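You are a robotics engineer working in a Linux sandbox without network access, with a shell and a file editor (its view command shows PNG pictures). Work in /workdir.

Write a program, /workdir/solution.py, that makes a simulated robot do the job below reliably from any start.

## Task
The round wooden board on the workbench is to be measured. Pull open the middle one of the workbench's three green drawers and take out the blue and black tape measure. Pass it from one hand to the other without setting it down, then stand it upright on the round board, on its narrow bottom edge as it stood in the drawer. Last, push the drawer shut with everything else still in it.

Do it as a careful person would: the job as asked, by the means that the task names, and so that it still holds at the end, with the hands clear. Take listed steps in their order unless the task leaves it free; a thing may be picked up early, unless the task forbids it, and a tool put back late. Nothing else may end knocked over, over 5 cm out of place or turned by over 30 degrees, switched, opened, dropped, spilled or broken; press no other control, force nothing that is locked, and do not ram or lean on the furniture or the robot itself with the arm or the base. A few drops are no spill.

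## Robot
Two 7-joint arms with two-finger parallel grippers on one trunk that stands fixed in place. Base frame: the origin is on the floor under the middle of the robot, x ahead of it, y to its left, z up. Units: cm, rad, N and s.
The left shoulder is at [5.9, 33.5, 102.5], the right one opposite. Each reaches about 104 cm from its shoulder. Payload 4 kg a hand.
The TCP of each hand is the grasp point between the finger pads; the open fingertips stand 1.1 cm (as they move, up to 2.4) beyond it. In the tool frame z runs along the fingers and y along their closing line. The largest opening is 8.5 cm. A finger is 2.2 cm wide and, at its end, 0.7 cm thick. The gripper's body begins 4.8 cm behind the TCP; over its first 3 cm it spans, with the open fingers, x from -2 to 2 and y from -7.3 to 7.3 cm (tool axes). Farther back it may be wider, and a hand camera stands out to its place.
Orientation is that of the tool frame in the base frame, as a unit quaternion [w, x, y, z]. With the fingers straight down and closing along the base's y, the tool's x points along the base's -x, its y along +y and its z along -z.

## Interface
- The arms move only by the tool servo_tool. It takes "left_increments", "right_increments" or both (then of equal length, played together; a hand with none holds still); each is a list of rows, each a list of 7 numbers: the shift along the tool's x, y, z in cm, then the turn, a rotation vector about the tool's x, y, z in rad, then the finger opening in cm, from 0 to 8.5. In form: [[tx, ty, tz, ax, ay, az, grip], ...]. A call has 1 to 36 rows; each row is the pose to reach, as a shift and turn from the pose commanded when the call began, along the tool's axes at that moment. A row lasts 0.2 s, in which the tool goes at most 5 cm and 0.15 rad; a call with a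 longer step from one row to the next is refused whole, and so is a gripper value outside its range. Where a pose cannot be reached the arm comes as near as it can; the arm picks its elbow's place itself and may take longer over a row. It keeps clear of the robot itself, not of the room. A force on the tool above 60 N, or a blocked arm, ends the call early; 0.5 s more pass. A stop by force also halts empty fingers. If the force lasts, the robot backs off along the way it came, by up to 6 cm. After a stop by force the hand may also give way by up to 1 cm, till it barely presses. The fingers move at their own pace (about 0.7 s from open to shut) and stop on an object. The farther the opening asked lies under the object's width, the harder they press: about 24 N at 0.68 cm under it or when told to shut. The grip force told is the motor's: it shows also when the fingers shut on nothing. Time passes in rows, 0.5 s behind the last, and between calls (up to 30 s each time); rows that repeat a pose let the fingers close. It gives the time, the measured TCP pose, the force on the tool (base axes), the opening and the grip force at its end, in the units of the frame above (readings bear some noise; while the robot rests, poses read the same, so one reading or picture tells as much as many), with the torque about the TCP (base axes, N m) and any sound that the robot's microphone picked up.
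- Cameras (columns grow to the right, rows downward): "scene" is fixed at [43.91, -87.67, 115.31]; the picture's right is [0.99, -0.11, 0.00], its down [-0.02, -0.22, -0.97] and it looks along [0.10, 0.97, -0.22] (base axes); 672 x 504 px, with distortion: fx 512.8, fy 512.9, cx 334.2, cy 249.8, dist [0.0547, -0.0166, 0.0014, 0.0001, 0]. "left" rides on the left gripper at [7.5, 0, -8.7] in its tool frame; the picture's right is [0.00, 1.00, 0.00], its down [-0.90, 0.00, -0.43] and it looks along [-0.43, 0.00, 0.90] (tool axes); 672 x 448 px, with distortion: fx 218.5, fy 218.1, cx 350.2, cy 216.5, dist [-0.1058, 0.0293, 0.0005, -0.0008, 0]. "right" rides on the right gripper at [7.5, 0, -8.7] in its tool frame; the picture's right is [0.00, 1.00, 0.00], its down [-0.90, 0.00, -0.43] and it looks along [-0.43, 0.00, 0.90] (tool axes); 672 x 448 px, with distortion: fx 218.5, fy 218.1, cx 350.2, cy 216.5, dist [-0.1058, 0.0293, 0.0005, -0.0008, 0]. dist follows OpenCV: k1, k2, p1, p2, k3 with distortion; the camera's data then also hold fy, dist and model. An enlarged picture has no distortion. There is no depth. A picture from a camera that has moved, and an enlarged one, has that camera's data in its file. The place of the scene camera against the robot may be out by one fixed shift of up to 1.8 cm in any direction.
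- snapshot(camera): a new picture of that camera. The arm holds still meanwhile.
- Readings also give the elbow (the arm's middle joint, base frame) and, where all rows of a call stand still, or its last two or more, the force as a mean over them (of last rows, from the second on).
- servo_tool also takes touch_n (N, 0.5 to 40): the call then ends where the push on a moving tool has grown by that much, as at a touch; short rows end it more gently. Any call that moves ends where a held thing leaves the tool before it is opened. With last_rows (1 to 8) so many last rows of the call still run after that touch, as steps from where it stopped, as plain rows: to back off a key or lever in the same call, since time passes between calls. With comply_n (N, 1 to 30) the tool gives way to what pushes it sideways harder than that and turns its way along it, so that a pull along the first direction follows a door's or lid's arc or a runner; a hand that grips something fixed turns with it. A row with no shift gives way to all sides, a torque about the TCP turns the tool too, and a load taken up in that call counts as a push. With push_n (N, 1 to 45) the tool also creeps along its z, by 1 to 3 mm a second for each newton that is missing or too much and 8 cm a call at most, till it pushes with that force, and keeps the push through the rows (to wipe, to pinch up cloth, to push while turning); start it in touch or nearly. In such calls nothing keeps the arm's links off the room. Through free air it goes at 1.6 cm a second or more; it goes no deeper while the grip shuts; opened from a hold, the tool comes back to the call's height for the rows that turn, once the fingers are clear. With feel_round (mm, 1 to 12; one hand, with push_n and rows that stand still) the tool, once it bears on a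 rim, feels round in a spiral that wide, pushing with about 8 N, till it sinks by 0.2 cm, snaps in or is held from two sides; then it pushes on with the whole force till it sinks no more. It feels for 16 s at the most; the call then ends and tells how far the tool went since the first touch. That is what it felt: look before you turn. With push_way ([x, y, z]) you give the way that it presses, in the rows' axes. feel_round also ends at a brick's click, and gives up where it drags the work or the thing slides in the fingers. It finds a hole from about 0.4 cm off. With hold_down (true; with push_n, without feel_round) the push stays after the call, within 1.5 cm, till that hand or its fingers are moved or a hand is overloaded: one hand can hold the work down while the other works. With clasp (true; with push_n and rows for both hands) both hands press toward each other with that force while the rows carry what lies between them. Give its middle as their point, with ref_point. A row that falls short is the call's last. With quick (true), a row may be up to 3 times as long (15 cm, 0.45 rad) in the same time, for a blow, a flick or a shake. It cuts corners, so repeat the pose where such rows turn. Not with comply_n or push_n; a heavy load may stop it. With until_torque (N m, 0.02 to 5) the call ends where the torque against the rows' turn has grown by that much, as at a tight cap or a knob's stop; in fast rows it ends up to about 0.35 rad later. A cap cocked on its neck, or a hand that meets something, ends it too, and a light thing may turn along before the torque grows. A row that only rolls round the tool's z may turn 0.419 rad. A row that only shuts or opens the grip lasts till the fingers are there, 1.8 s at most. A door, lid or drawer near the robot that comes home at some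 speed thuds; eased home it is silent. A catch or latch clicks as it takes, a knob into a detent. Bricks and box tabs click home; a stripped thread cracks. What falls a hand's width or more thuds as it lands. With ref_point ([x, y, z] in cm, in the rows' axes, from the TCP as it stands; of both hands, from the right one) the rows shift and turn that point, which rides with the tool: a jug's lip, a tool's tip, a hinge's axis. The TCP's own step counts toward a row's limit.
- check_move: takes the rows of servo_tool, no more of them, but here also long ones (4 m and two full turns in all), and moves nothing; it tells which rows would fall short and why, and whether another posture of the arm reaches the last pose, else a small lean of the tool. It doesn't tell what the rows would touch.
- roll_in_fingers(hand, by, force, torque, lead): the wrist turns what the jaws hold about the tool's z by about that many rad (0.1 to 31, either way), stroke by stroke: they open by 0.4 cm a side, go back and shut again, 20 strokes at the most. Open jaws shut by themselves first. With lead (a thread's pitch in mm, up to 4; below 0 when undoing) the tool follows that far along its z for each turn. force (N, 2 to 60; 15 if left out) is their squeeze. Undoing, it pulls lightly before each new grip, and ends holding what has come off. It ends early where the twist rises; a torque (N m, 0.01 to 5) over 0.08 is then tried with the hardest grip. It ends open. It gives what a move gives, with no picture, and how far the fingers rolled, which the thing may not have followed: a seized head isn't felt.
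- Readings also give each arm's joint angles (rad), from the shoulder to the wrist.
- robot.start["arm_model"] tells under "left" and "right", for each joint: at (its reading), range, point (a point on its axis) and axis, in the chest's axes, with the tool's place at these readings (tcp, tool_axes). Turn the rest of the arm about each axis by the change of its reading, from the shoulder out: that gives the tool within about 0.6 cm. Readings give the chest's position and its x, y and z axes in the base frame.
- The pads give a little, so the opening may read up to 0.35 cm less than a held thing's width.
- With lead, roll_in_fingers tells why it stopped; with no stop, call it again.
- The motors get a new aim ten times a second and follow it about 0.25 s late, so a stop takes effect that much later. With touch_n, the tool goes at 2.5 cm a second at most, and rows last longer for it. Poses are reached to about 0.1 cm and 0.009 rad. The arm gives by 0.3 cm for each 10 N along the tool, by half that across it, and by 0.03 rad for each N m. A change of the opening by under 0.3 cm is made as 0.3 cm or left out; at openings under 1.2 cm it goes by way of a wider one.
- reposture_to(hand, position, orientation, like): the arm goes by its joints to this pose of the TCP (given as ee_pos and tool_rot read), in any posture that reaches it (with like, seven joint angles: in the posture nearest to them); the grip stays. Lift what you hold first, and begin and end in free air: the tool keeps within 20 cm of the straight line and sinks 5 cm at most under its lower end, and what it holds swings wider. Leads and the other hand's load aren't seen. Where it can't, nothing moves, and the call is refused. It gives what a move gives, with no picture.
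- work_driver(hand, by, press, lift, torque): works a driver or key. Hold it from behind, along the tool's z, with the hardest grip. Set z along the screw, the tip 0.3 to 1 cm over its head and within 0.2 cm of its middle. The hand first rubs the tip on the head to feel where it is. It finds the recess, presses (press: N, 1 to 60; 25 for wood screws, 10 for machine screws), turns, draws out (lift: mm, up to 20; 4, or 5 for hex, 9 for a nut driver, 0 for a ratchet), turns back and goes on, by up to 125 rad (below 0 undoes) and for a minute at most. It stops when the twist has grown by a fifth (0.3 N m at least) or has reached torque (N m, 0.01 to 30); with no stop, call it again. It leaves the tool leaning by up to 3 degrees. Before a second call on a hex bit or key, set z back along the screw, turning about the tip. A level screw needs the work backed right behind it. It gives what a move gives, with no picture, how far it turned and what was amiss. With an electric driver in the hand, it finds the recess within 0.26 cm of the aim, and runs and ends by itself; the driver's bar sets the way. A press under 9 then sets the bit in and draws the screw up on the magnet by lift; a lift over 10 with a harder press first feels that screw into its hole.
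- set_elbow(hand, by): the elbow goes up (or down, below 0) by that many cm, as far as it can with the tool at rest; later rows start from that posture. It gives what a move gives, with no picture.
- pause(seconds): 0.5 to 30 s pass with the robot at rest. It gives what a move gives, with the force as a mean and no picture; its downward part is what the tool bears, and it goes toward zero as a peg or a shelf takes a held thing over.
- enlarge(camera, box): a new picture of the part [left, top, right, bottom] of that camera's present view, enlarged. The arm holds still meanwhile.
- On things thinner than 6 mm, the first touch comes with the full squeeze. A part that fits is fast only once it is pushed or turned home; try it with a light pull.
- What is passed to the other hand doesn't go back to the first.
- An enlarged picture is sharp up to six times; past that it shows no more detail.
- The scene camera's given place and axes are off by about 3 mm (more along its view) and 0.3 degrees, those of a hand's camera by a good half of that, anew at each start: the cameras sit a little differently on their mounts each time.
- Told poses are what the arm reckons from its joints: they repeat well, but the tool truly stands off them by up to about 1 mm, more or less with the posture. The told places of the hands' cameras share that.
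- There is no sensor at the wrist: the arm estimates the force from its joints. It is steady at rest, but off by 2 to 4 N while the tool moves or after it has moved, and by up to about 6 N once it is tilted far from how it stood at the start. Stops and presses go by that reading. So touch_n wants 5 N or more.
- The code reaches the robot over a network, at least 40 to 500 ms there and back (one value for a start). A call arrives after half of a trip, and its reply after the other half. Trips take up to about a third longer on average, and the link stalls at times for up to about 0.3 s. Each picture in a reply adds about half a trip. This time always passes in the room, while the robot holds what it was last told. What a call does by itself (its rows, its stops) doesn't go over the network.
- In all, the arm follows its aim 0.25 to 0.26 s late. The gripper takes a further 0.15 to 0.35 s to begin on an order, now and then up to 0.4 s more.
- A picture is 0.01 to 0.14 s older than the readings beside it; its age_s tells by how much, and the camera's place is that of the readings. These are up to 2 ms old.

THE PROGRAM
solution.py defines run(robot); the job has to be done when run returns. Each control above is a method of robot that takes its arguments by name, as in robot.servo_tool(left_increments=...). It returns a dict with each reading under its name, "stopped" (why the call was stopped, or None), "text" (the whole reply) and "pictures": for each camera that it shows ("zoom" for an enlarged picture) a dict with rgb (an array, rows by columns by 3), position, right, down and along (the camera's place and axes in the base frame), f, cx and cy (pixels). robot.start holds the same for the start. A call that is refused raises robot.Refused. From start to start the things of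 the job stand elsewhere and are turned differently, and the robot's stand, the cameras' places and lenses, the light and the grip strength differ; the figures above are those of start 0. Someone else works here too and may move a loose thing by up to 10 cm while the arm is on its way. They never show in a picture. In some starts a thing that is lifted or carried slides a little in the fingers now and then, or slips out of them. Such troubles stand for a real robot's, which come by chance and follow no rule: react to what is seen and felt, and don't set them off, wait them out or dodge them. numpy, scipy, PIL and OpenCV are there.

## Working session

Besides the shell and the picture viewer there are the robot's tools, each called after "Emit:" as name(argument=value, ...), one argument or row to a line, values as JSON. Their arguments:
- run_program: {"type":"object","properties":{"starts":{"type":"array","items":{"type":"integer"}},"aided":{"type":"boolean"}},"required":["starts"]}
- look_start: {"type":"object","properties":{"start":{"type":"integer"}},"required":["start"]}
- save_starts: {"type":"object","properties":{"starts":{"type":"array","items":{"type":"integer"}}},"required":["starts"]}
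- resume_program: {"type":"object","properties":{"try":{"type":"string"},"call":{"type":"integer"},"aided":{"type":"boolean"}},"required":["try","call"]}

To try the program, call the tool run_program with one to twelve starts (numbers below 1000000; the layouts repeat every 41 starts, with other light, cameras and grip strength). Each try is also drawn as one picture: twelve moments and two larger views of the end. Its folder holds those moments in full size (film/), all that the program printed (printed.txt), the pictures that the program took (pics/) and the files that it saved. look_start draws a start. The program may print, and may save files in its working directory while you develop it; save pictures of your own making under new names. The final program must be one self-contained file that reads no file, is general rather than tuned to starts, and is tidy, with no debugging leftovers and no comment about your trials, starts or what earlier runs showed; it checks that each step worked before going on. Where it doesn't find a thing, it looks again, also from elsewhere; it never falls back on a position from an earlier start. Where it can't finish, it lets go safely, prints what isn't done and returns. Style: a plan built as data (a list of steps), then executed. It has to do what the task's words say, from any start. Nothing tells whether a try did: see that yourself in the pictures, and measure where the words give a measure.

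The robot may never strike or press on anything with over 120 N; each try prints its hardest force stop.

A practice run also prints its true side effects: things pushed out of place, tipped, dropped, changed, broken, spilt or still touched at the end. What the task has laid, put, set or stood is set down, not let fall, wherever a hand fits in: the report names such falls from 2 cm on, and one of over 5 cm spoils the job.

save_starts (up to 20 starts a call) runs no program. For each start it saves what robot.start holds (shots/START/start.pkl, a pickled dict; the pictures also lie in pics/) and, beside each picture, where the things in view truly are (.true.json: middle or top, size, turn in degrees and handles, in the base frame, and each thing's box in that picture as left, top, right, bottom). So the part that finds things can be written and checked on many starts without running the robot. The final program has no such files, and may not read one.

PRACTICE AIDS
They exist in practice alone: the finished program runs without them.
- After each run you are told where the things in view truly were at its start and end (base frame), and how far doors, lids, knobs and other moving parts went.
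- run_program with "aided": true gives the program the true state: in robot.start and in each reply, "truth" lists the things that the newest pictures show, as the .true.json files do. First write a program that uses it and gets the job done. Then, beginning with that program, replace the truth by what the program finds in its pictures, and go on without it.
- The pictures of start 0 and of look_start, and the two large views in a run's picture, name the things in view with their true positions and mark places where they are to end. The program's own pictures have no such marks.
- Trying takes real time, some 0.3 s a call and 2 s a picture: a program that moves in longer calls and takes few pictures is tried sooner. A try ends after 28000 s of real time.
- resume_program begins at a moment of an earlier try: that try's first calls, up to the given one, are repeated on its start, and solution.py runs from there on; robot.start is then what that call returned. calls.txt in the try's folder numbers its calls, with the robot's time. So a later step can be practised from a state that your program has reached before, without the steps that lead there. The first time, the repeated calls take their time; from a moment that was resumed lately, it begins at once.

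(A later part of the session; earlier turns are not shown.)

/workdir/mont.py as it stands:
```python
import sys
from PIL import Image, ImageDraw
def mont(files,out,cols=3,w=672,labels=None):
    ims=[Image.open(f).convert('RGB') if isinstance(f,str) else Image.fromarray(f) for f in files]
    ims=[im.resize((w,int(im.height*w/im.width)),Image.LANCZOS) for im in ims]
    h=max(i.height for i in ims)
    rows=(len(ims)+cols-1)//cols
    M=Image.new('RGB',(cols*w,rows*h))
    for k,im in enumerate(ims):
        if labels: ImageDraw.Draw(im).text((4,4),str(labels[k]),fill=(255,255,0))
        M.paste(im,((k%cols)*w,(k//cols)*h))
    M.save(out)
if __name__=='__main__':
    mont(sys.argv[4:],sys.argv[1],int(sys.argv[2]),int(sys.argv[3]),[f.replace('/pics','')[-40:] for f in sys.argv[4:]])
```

View /workdir/m.png

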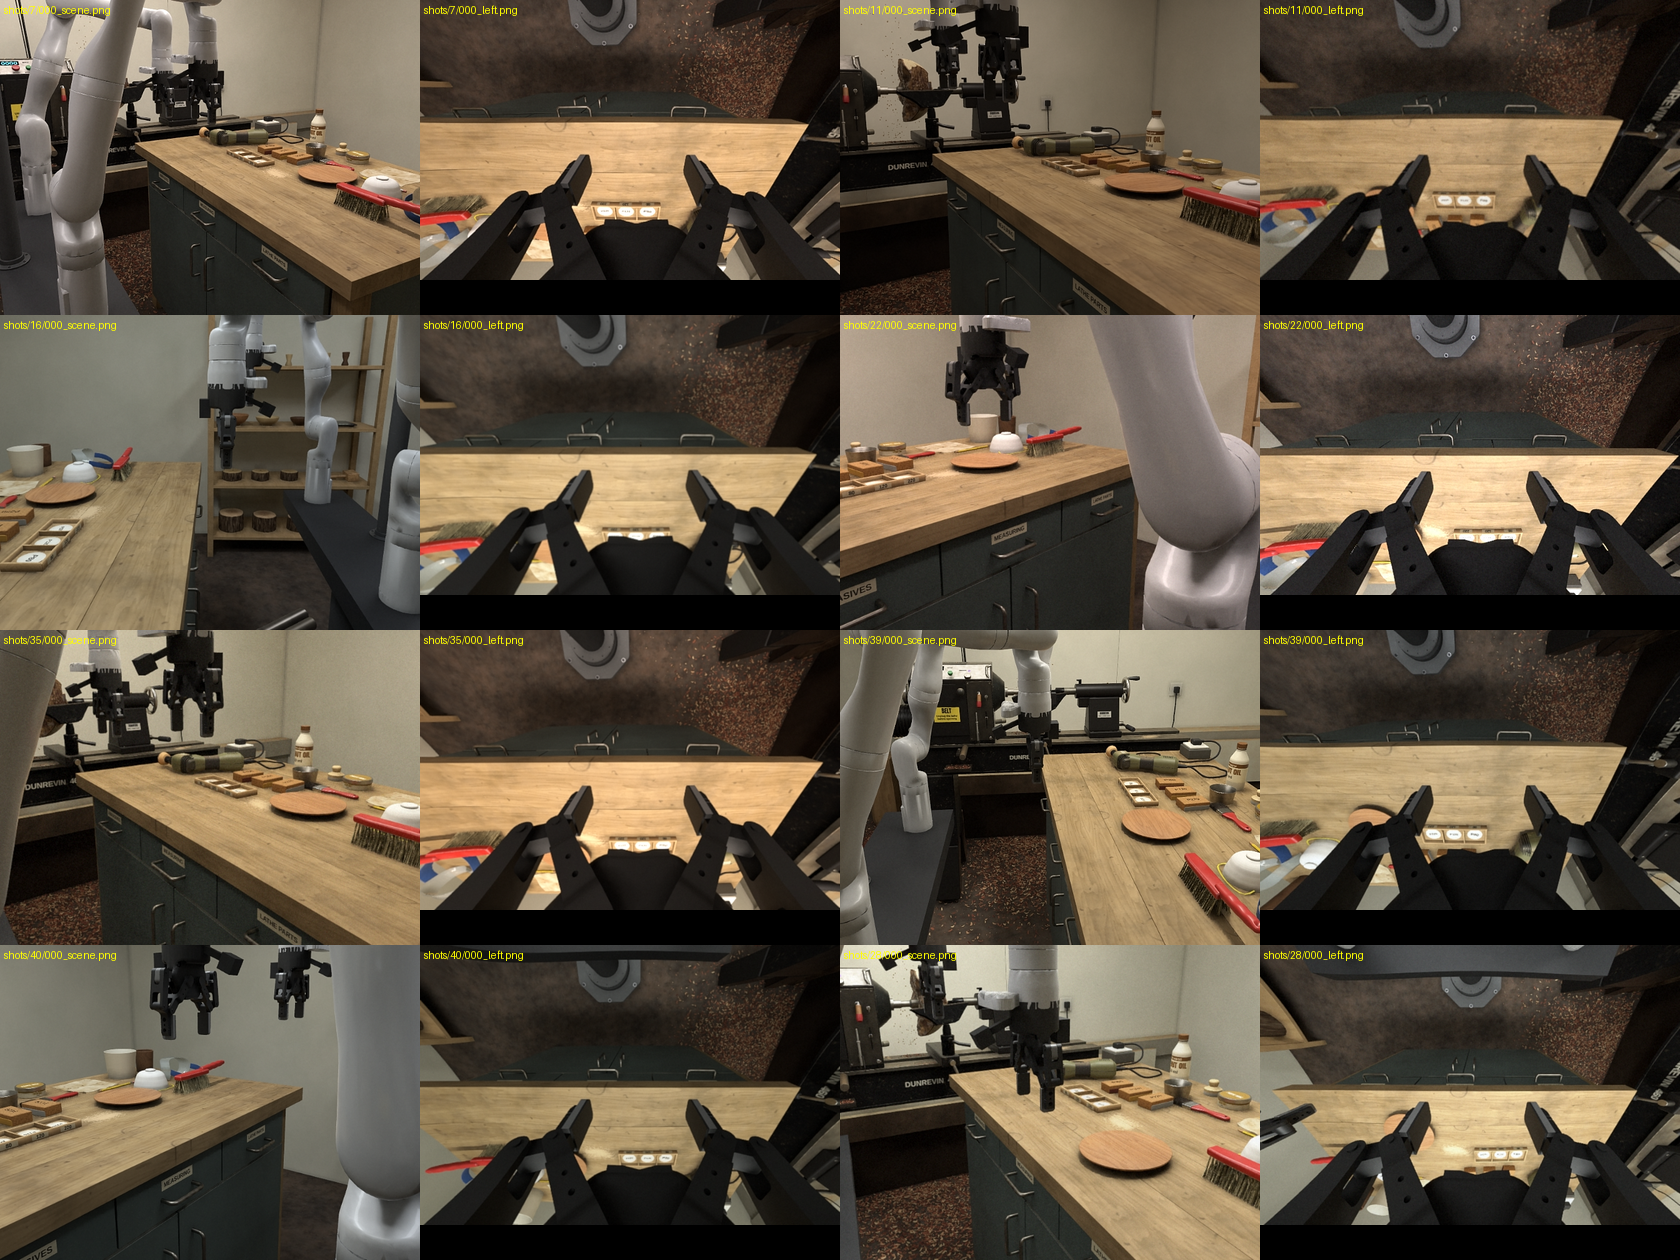

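```bash
mkdir -p /workdir/dev && cd /workdir && cat > dev/base.py <<'E'
import numpy as np, cv2, pickle
from scipy.spatial.transform import Rotation as Rot
UP=np.array([0,0,1.])
def unit(v):
    v=np.asarray(v,float); return v/np.linalg.norm(v)
def frame(z,x):
    z=unit(z); x=unit(np.asarray(x,float)-z*np.dot(x,z)); return np.column_stack([x,np.cross(z,x),z])
def q2m(q): return Rot.from_quat([q[1],q[2],q[3],q[0]]).as_matrix()
def m2q(R):
    q=Rot.from_matrix(R).as_quat(); return [float(q[3]),float(q[0]),float(q[1]),float(q[2])]
class Bot:
    def __init__(s,robot):
        s.r=robot; s.last=robot.start; s.log=[]
        s.grip={h:min(8.5,robot.start[h+'_gripper_width']) for h in('left','right')}
    def pose(s,h): return np.array(s.last[h+'_ee_pos']),q2m(s.last[h+'_tool_rot'])
    def move(s,h,p=None,R=None,grip=None,v=4.0,w=0.12,hold=0,**kw):
        p0,R0=s.pose(h)
        p=p0 if p is None else np.asarray(p,float); R=R0 if R is None else R
        if grip is not None: s.grip[h]=grip
        while True:
            p0,R0=s.pose(h)
            d=R0.T@(p-p0); a=Rot.from_matrix(R0.T@R).as_rotvec()
            n=max(1,int(np.ceil(max(np.linalg.norm(d)/v,np.linalg.norm(a)/w))))
            rows=[[*(d*k/n),*(a*k/n),s.grip[h]] for k in range(1,n+1)]
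            rows+= [rows[-1]]*hold
            s.last=s.r.servo_tool(**{h+'_increments':[[float(x) for x in r] for r in rows[:36]]},**kw)
            if len(rows)<=36 or s.last['stopped']: break
        p1,R1=s.pose(h)
        print(h,'->',np.round(p,1),'err',np.round(p1-p,2),round(float(np.linalg.norm(Rot.from_matrix(R1.T@R).as_rotvec())),3),'F',s.last[h+'_force'],'w',s.last[h+'_gripper_width'],s.last[h+'_grip_force'],'q',s.last[h+'_joint angles'],s.last['stopped'], list(s.last.get('pictures',{})))
        return s.last
    def snap(s,c,tag=None):
        r=s.r.snapshot(camera=c); s.keep(r,tag or c); return r
    def zoom(s,c,box,tag=None):
        r=s.r.enlarge(camera=c,box=[int(b) for b in box]); s.keep(r,tag or 'zoom'); return r
    def keep(s,r,tag):
        s.log.append((tag,r)); pickle.dump(s.log,open('log.pkl','wb'))
E
cat > dev/e1.py <<'E'
def run(robot):
    b=Bot(robot)
    print(robot.start['truth'])
    dr=[t for t in robot.start['truth'] if t['name']=='measuring drawer'][0]
    H=np.array(dr['handles'][0]); out=np.array(dr['axis'],float); out=unit(out); side=np.cross(UP,-out)
    r=b.zoom('scene',[160,40,360,190])
    print(r['text'])
    t=np.radians(30)
    R=frame(-out*np.cos(t)-UP*np.sin(t),-side)
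    print(robot.check_move(right_increments=[[0,0,5,0,0,0,8.5]]))
    b.move('left',[35,40,110])
    b.move('right',[40,-15,100],frame(-UP,side))
    b.zoom('scene',[140,60,400,255])
    R=frame(-out*np.cos(t)-UP*np.sin(t),side)
    r=b.move('right',H-R[:,2]*14,R,grip=4)
    print(r['text'])
    b.snap('right'); b.snap('scene')
    b.move('right',H-R[:,2]*6,R)
    b.snap('right'); b.snap('scene')
    b.zoom('scene',[250,280,450,430])
E
cat dev/base.py dev/e1.py > solution.py
```

```text
(no output)
```

Emit:
run_program(
  starts=[0],
  aided=true,
)

```text
start 0: the program ran to its end; ended at 15 s after 12 calls; force stops 0; side effects: none; picture: runs/004_start0/film.png
truly, at the start (base frame, cm): measuring drawer middle [76.9, -2.0, 71.5], slid to 0.0 (shut 0.0, open 32.0); cherry cheese board middle [78.2, -9.4, 86.0], turned 77.0 degrees
truly, at the end (base frame, cm): measuring drawer middle [76.9, -2.0, 71.5], slid to 0.0 (shut 0.0, open 32.0); cherry cheese board middle [78.2, -9.4, 86.0], turned 77.0 degrees; sanding disc middle [88.5, 7.8, 85.6], turned -82.0 degrees; red-capped centre marker middle [30.5, 80.2, 107.2], turned 0.0 degrees; disc tray middle [88.5, 15.0, 85.9], turned 90.0 degrees; sanding disc middle [88.5, 15.0, 85.6], turned -91.0 degrees; hex key middle [33.5, 80.6, 97.4], turned 0.0 degrees; steel drift pin middle [29.2, 78.4, 93.2], turned 0.0 degrees
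truly, parts that move: measuring drawer slides from 0 (shut) to 320 (open) mm: 0 at the start, 0 to 0 on the way, 0 at the end
[{'name': 'measuring drawer', 'centre': [76.9, -2.0, 71.5], 'handles': [[56.3, -2.0, 72.5]], 'moves': 'slides', 'axis': [-1.0, 0.0, 0.0], 'now': 0.0, 'shut_open': [0.0, 32.0]}, {'name': 'cherry cheese board', 'centre': [78.2, -9.4, 86.0], 'size': [19.8, 19.8, 2.0], 'yaw': 77.0, 'tilt': 0, 'foot_top_z': [85.0, 87.0]}]
3.38 times; it has an f, cx and cy of its own
{'stopped': None, 'text': 'every row is in reach', 'every row is in reach': '', 'truth': [{'name': 'measuring drawer', 'centre': [76.9, -2.0, 71.5], 'handles': [[56.3, -2.0, 72.5]], 'moves': 'slides', 'axis': [-1.0, 0.0, 0.0], 'now': 0.0, 'shut_open': [0.0, 32.0]}, {'name': 'cherry cheese board', 'centre': [78.2, -9.4, 86.0], 'size': [19.8, 19.8, 2.0], 'yaw': 77.0, 'tilt': 0, 'foot_top_z': [85.0, 87.0]}], 'pictures': {}}
left -> [ 35.  40. 110.] err [ 0.01 -0.03  0.03] 0.0 F [0.0, -0.2, -0.2] w 8.5 0.0 q [-1.621, 0.321, -1.751, 1.691, 0.314, 1.511, 2.983] None []
right -> [ 40. -15. 100.] err [-0.01 -0.02 -0.04] 0.003 F [-2.0, -0.4, 0.8] w 8.5 0.1 q [-0.026, 0.3, -0.661, 1.73, 0.199, 1.182, 0.878] None []
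right -> [44.2 -2.  79.5] err [ 0.04 -0.09  0.1 ] 0.007 F [-1.1, -1.8, 1.1] w 4.02 0.2 q [1.07, 0.983, -0.188, 2.229, 1.965, 1.216, -1.567] None []
t: 12.1
left_ee_pos: [35.04, 39.94, 110.03]
left_tool_rot: [0.001, -0.001, 1.0, -0.001]
left_force: [0.4, -0.5, -0.2]
left_torque: [0.12, 0.05, 0.0]
left_gripper_width: 8.5
left_grip_force: 0.0
left_joint angles: [-1.618, 0.321, -1.749, 1.689, 0.314, 1.511, 2.983]
left_elbow: [4.11, 45.61, 142.59]
right_ee_pos: [44.22, -2.09, 79.6]
right_tool_rot: [0.353, 0.61, 0.614, 0.355]
right_force: [-1.1, -1.8, 1.1]
right_torque: [0.22, 0.18, 0.2]
right_gripper_width: 4.02
right_grip_force: 0.2
right_joint angles: [1.07, 0.983, -0.188, 2.229, 1.965, 1.216, -1.567]
right_elbow: [23.3, -2.61, 125.89]
right joints allow a turn about the tool's z of: [1.571, -4.538]
chest position: [-0.01, 0.01, 102.48]
chest axes: [[1.0, 0.0, 0.0], [0.0, 1.0, 0.0], [0.0, 0.0, 1.0]]
right -> [51.1 -2.  75.5] err [-0.04  0.04 -0.08] 0.003 F [-2.0, 0.0, -0.1] w 4.02 0.1 q [0.944, 1.089, -0.124, 2.091, 2.124, 1.161, -1.541] None []
```

```bash
cd /workdir; ls -R runs/004_start0; cat runs/004_start0/calls.txt | cut -c1-200; python3 mont.py m.png 3 640 runs/004_start0/pics/*.png
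```

```text
runs/004_start0:
calls.txt
film
film.png
log.pkl
pics
printed.txt
solution.py

runs/004_start0/film:
00_0s.png
01_0s.png
02_8s.png
03_8s.png
04_8s.png
05_12s.png
06_12s.png
07_14s.png
08_14s.png
09_14s.png
10_15s.png
11_15s.png

runs/004_start0/pics:
000_left.json
000_left.png
000_right.json
000_right.png
000_scene.json
000_scene.png
001_zoom.json
001_zoom.png
006_zoom.json
006_zoom.png
008_right.json
008_right.png
009_scene.json
009_scene.png
011_right.json
011_right.png
012_scene.json
012_scene.png
013_zoom.json
013_zoom.png
1 0.1 s enlarge
2 0.2 s check_move
3 4.3 s servo_tool
4 7.7 s servo_tool
5 7.8 s enlarge
6 12.1 s servo_tool
7 12.1 s snapshot
8 12.3 s snapshot
9 14.3 s servo_tool
10 14.3 s snapshot
11 14.5 s snapshot
12 14.6 s enlarge
```

View /workdir/m.png

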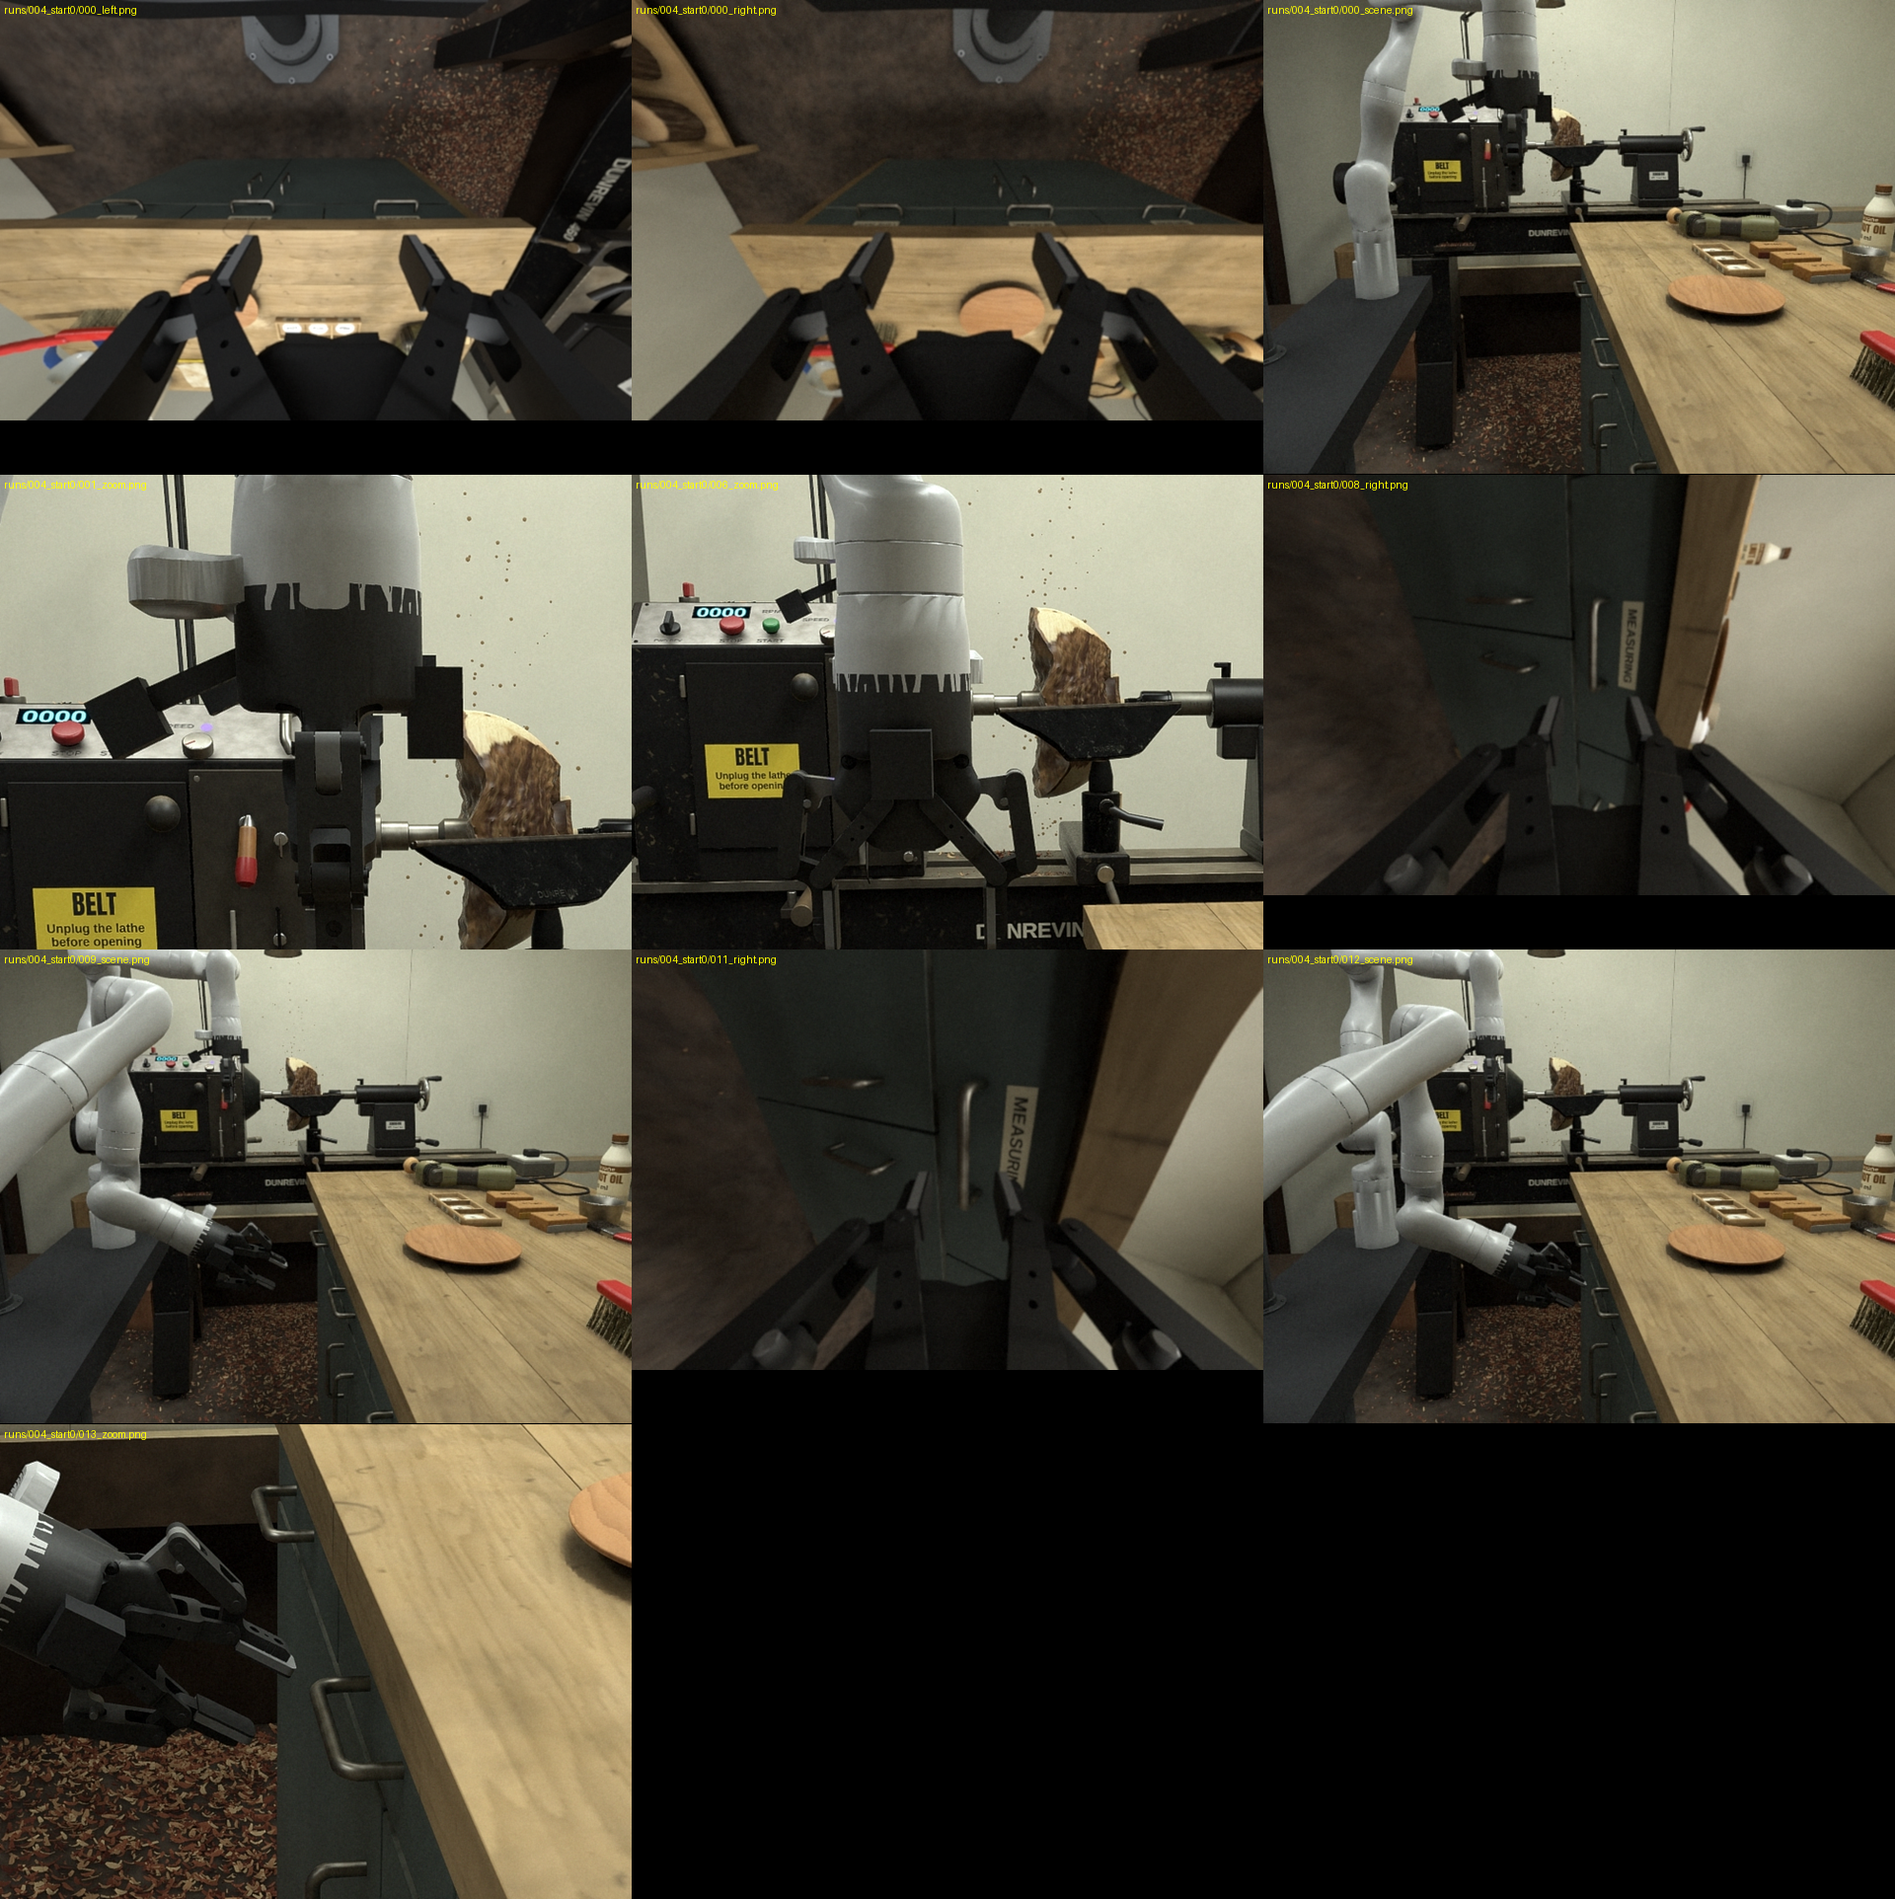

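```bash
cd /workdir && cat > dev/e1.py <<'E'
def run(robot):
    b=Bot(robot)
    dr=[t for t in robot.start['truth'] if t['name']=='measuring drawer'][0]
    H=np.array(dr['handles'][0]); out=np.array(dr['axis'],float); out=unit(out); side=np.cross(UP,-out)
    def T(deg):
        t=np.radians(deg); return frame(-out*np.cos(t)-UP*np.sin(t),side)
    b.move('left',[35,40,110])
    b.move('right',[40,-15,100],frame(-UP,side))
    R=T(35)
    b.move('right',H-R[:,2]*10,R,grip=3.5)
    b.move('right',H,R,v=1.5,hold=1)
    b.zoom('scene',[280,300,430,412])
    b.move('right',H,R,grip=0,hold=4)
    b.zoom('scene',[280,300,430,412])
    r=b.move('right',H+out*8,R,v=1.0); print(r['text'])
    r=b.move('right',H+out*18,T(55),v=1.0); 
    b.zoom('scene',[130,280,430,504])
    r=b.move('right',H+out*27,T(62),v=1.0); 
    b.zoom('scene',[100,280,400,504])
    b.move('right',grip=3,hold=3)
    p,R=b.pose('right')
    b.move('right',p-R[:,2]*6,v=2)
    b.move('right',[40,-8,100],frame(-UP,side),grip=8.5)
    r=b.snap('right'); print(r['truth'])
    b.move('right',[44,-2,92],frame(-UP,out))
    r=b.snap('right'); print(r['truth'])
    b.zoom('right',[200,50,500,250])
    r=b.snap('scene')
E
cat dev/base.py dev/e1.py > solution.py
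```

```text
(no output)
```

Emit:
run_program(
  starts=[0],
  aided=true,
)

```text
start 0: the program ran to its end; ended at 32 s after 20 calls; force stops 0; side effects: none; picture: runs/005_start0/film.png
truly, at the start (base frame, cm): measuring drawer middle [76.9, -2.0, 71.5], slid to 0.0 (shut 0.0, open 32.0); cherry cheese board middle [78.2, -9.4, 86.0], turned 77.0 degrees
truly, at the end (base frame, cm): measuring drawer middle [50.0, -2.0, 71.5], slid to 26.93 (shut 0.0, open 32.0); tape measure middle [39.3, 10.8, 71.9], turned 178.0 degrees; cherry cheese board middle [78.2, -9.4, 86.0], turned 77.0 degrees; folding rule middle [49.6, -5.0, 70.3], turned 90.0 degrees; pencil middle [40.6, -7.0, 69.0], turned 95.0 degrees; ruler middle [56.1, -2.0, 68.7], turned 90.0 degrees; outside callipers middle [64.1, -2.6, 68.9], turned 90.0 degrees; calliper leg middle [67.6, -4.4, 68.9], turned to 0.0 degrees (shut 0.0, open 70.0); red-capped centre marker middle [30.5, 80.2, 107.2], turned 0.0 degrees; steel drift pin middle [29.2, 78.4, 93.2], turned 0.0 degrees
truly, parts that move: measuring drawer slides from 0 (shut) to 320 (open) mm: 0 at the start, 0 to 269.3 on the way, 269.3 at the end; calliper leg turns from 0 (shut) to 70 (open) degrees: 0 at the start, 0 to 0 on the way, 0 at the end
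ze': [19.2, 4.8, 0.7], 'yaw': 90.0, 'tilt': 0, 'foot_top_z': [68.6, 69.3]}, {'name': 'red-capped centre marker', 'centre': [30.5, 80.2, 107.2], 'size': [2.2, 7.2, 3.4], 'yaw': 0.0, 'tilt': 90, 'foot_top_z': [103.6, 110.7]}, {'name': 'hook magnet', 'centre': [34.0, 81.6, 107.7], 'size': [1.4, 2.7, 2.0], 'yaw': 0.0, 'tilt': 90, 'foot_top_z': [106.3, 109.0]}, {'name': 'hex key', 'centre': [33.5, 80.6, 97.4], 'size': [0.4, 8.6, 2.1], 'yaw': 0.0, 'tilt': 90, 'foot_top_z': [93.1, 101.7]}, {'name': 'steel drift pin', 'centre': [29.2, 78.4, 93.2], 'size': [1.6, 16.3, 4.2], 'yaw': 0.0, 'tilt': 90, 'foot_top_z': [85.0, 101.3]}]
right -> [44. -2. 92.] err [ 0.06 -0.02 -0.07] 0.007 F [0.0, -0.9, 0.7] w 8.5 0.0 q [0.021, 1.105, -1.555, 1.513, 1.1, 1.585, 1.607] None []
[{'name': 'measuring drawer', 'centre': [50.0, -2.0, 71.5], 'handles': [[29.4, -2.0, 72.5]], 'moves': 'slides', 'axis': [-1.0, 0.0, 0.0], 'now': 26.93, 'shut_open': [0.0, 32.0]}, {'name': 'tape measure', 'centre': [39.3, 10.8, 71.9], 'size': [7.2, 3.2, 6.7], 'yaw': 178.0, 'tilt': 1, 'foot_top_z': [68.6, 75.3]}, {'name': 'cherry cheese board', 'centre': [78.2, -9.4, 86.0], 'size': [19.8, 19.8, 2.0], 'yaw': 77.0, 'tilt': 0, 'foot_top_z': [85.0, 87.0]}, {'name': 'folding rule', 'centre': [49.6, -5.0, 70.3], 'size': [23.5, 1.7, 3.4], 'yaw': 90.0, 'tilt': 0, 'foot_top_z': [68.6, 72.0]}, {'name': 'pencil', 'centre': [40.6, -7.0, 69.0], 'size': [17.2, 0.8, 0.8], 'yaw': 95.0, 'tilt': 0, 'foot_top_z': [68.6, 69.4]}, {'name': 'ruler', 'centre': [56.1, -2.0, 68.7], 'size': [31.2, 3.4, 0.3], 'yaw': 90.0, 'tilt': 0, 'foot_top_z': [68.6, 68.9]}, {'name': 'outside callipers', 'centre': [64.1, -2.6, 68.9], 'size': [19.2, 4.8, 0.7], 'yaw': 90.0, 'tilt': 0, 'foot_top_z': [68.6, 69.3]}, {'name': 'calliper leg', 'centre': [67.6, -4.4, 68.9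], 'handles': [[69.0, 0.0, 68.9]], 'moves': 'turns', 'axis': [0.0, 0.0, -1.0], 'pivot': [65.6, -11.0, 68.5], 'now': 0.0, 'shut_open': [0.0, 70.0]}, {'name': 'red-capped centre marker', 'centre': [30.5, 80.2, 107.2], 'size': [2.2, 7.2, 3.4], 'yaw': 0.0, 'tilt': 90, 'foot_top_z': [103.6, 110.7]}, {'name': 'hook magnet', 'centre': [34.0, 81.6, 107.7], 'size': [1.4, 2.7, 2.0], 'yaw': 0.0, 'tilt': 90, 'foot_top_z': [106.3, 109.0]}, {'name': 'hex key', 'centre': [33.5, 80.6, 97.4], 'size': [0.4, 8.6, 2.1], 'yaw': 0.0, 'tilt': 90, 'foot_top_z': [93.1, 101.7]}, {'name': 'steel drift pin', 'centre': [29.2, 78.4, 93.2], 'size': [1.6, 16.3, 4.2], 'yaw': 0.0, 'tilt': 90, 'foot_top_z': [85.0, 101.3]}]
```

```bash
cd /workdir; grep -E "^right ->|^left ->" runs/005_start0/printed.txt | cut -c1-220; python3 mont.py m.png 3 560 $(ls runs/005_start0/pics/*.png | tail -n +4)
```

```text
left -> [ 35.  40. 110.] err [-0.02 -0.01 -0.01] 0.006 F [-0.8, -0.9, -0.3] w 8.5 0.0 q [-1.628, 0.325, -1.758, 1.693, 0.314, 1.51, 2.985] None []
right -> [ 40. -15. 100.] err [-0.05 -0.01  0.03] 0.005 F [-2.6, -0.3, 0.4] w 8.5 0.0 q [-0.026, 0.3, -0.663, 1.73, 0.197, 1.185, 0.881] None []
right -> [48.1 -2.  78.2] err [0.08 0.1  0.05] 0.007 F [-2.2, -0.2, -0.3] w 3.51 0.1 q [0.951, 0.948, -0.162, 2.154, 2.033, 1.052, -1.456] None []
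right -> [56.3 -2.  72.5] err [ 0.06 -0.06  0.02] 0.007 F [-1.5, -0.5, 0.3] w 3.51 0.0 q [0.827, 1.108, -0.087, 1.97, 2.217, 0.986, -1.452] None []
right -> [56.3 -2.  72.5] err [0.05 0.03 0.03] 0.004 F [-1.5, -0.5, 0.6] w 0.97 24.0 q [0.824, 1.103, -0.089, 1.967, 2.21, 0.976, -1.443] None []
right -> [48.3 -2.  72.5] err [0.42 0.03 0.04] 0.006 F [4.1, 1.8, -0.7] w 0.97 23.9 q [0.939, 1.114, -0.161, 2.098, 2.115, 1.121, -1.552] None []
right -> [38.3 -2.  72.5] err [0.1  0.04 0.19] 0.011 F [8.2, 2.2, -0.3] w 0.97 23.5 q [0.906, 0.916, -0.311, 2.19, 1.876, 0.824, -1.349] None []
right -> [29.3 -2.  72.5] err [0.03 0.02 0.26] 0.003 F [7.8, 1.0, 6.3] w 0.97 24.1 q [0.995, 0.871, -0.407, 2.264, 1.721, 0.78, -1.375] None []
right -> [29.3 -2.  72.8] err [0. 0. 0.] 0.003 F [-1.0, -0.9, -0.4] w 3.04 0.0 q [0.993, 0.871, -0.408, 2.264, 1.721, 0.78, -1.377] None []
right -> [26.5 -2.  78.1] err [-0.55 -0.14 -0.34] 0.024 F [-2.0, 0.2, -0.2] w 3.04 0.0 q [1.025, 0.717, -0.487, 2.285, 1.471, 0.784, -1.199] None []
right -> [ 40.  -8. 100.] err [-0.07 -0.01  0.07] 0.005 F [-0.8, -0.8, 0.7] w 8.5 0.1 q [-0.162, 0.71, -1.415, 1.613, 0.714, 1.435, 0.257] None []
right -> [44. -2. 92.] err [ 0.06 -0.02 -0.07] 0.007 F [0.0, -0.9, 0.7] w 8.5 0.0 q [0.021, 1.105, -1.555, 1.513, 1.1, 1.585, 1.607] None []
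```

View /workdir/m.png

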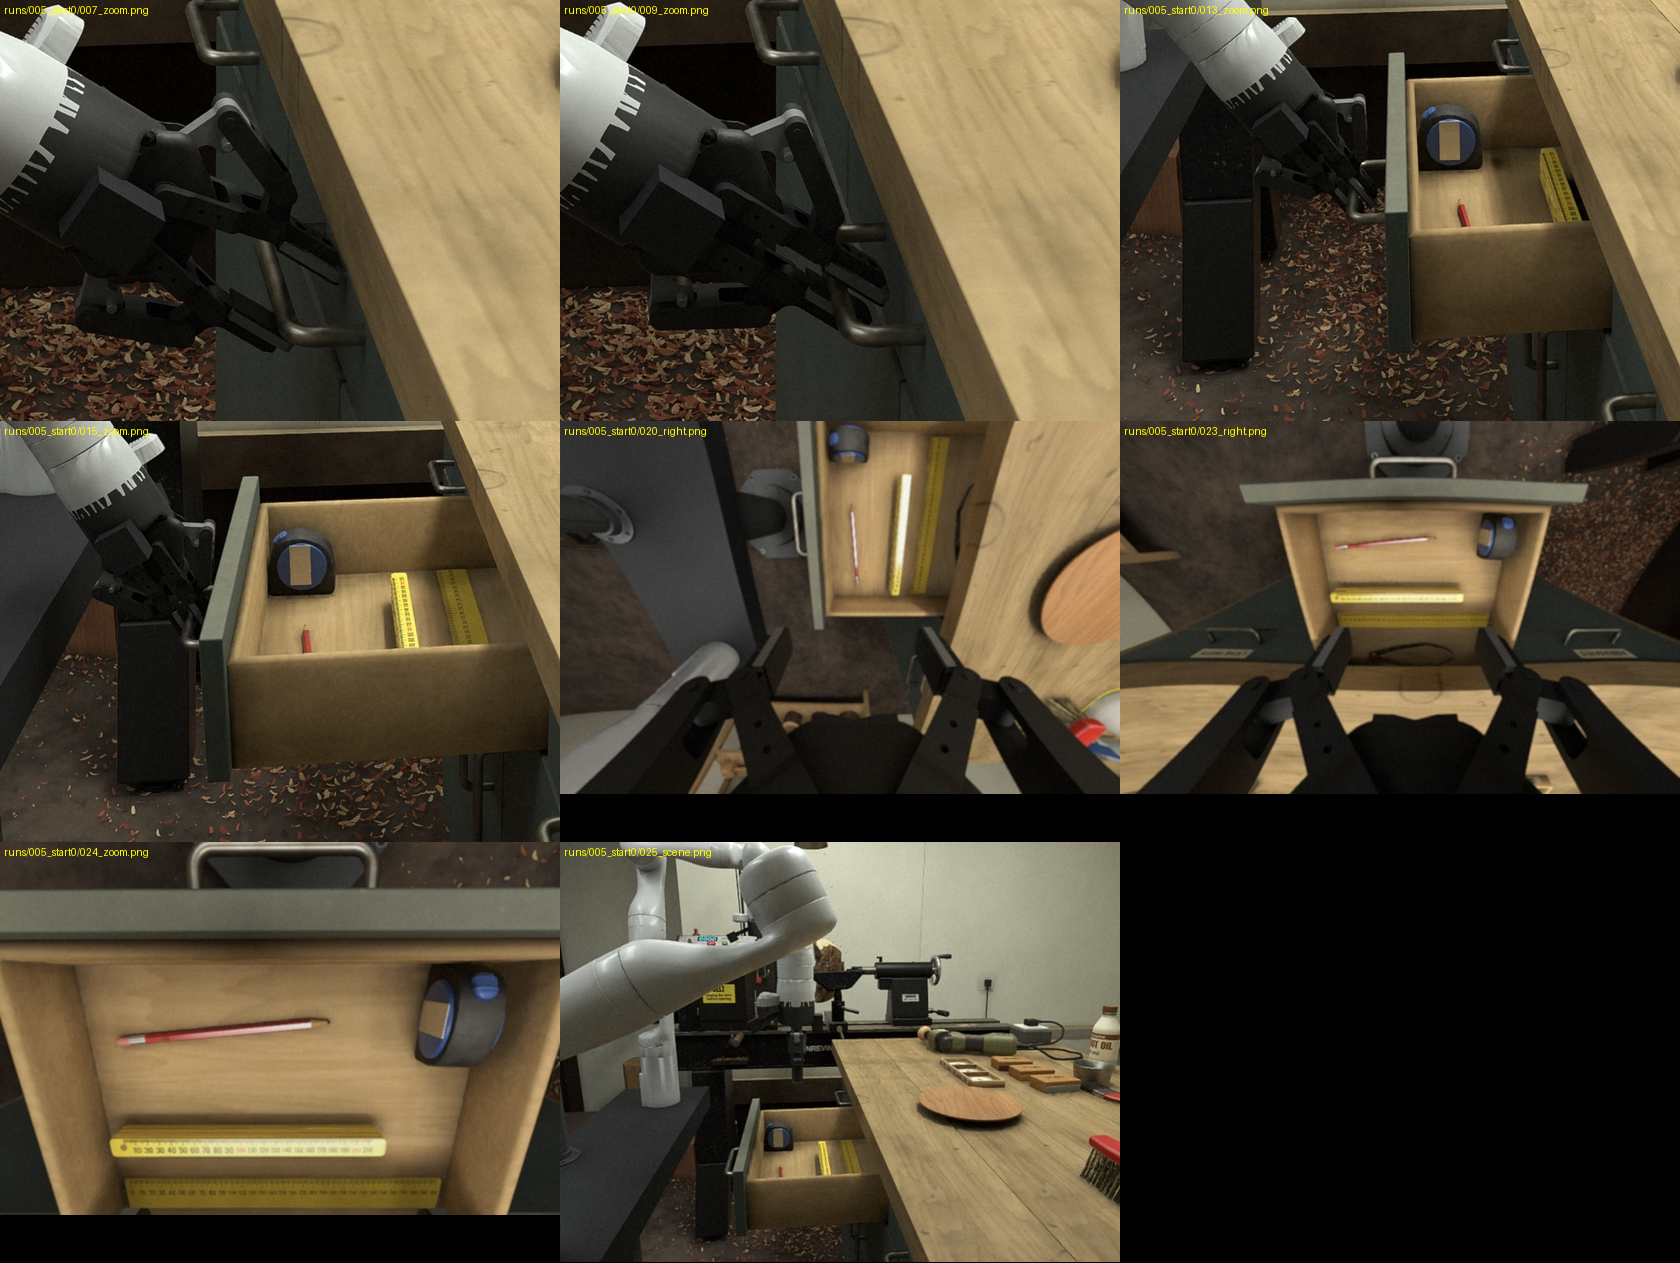

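```bash
cd /workdir && cat > dev/e1.py <<'E'
def run(robot):
    b=Bot(robot)
    dr=[t for t in robot.start['truth'] if t['name']=='measuring drawer'][0]
    H=np.array(dr['handles'][0]); out=np.array(dr['axis'],float); out=unit(out); side=np.cross(UP,-out)
    def T(deg):
        t=np.radians(deg); return frame(-out*np.cos(t)-UP*np.sin(t),side)
    b.move('left',[35,45,110])
    b.move('right',[40,-15,100],frame(-UP,side))
    R=T(35)
    b.move('right',H-R[:,2]*10,R,grip=3.5)
    b.move('right',H,R,v=1.5,hold=1)
    b.move('right',H,R,grip=0,hold=4)
    r=b.move('right',H+out*8,R,v=1.0)
    r=b.move('right',H+out*22,T(60),v=1.0); 
    b.move('right',grip=3,hold=3)
    p,R=b.pose('right')
    b.move('right',p-R[:,2]*5,v=2)
    b.move('right',H+out*22+UP*22,frame(-UP,side),grip=8.5)
    b.move('right',H+out*7+UP*20,frame(-UP,out))
    r=b.snap('right')
    for t in r['truth']:
        if t['name'] in('tape measure','pencil','folding rule'):
            d=np.array(t['centre'])-np.array([t for t in r['truth'] if t['name']=='measuring drawer'][0]['handles'][0])
            print('REL',t['name'],round(-d@out,1),round(d@side,1),t['yaw'],t['size'],t['tilt'])
E
sed -i 's/^        print(h,.->/        if 0: print(h,'"'"'->/' dev/base.py; cat dev/base.py dev/e1.py > solution.py
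```

```text
(no output)
```

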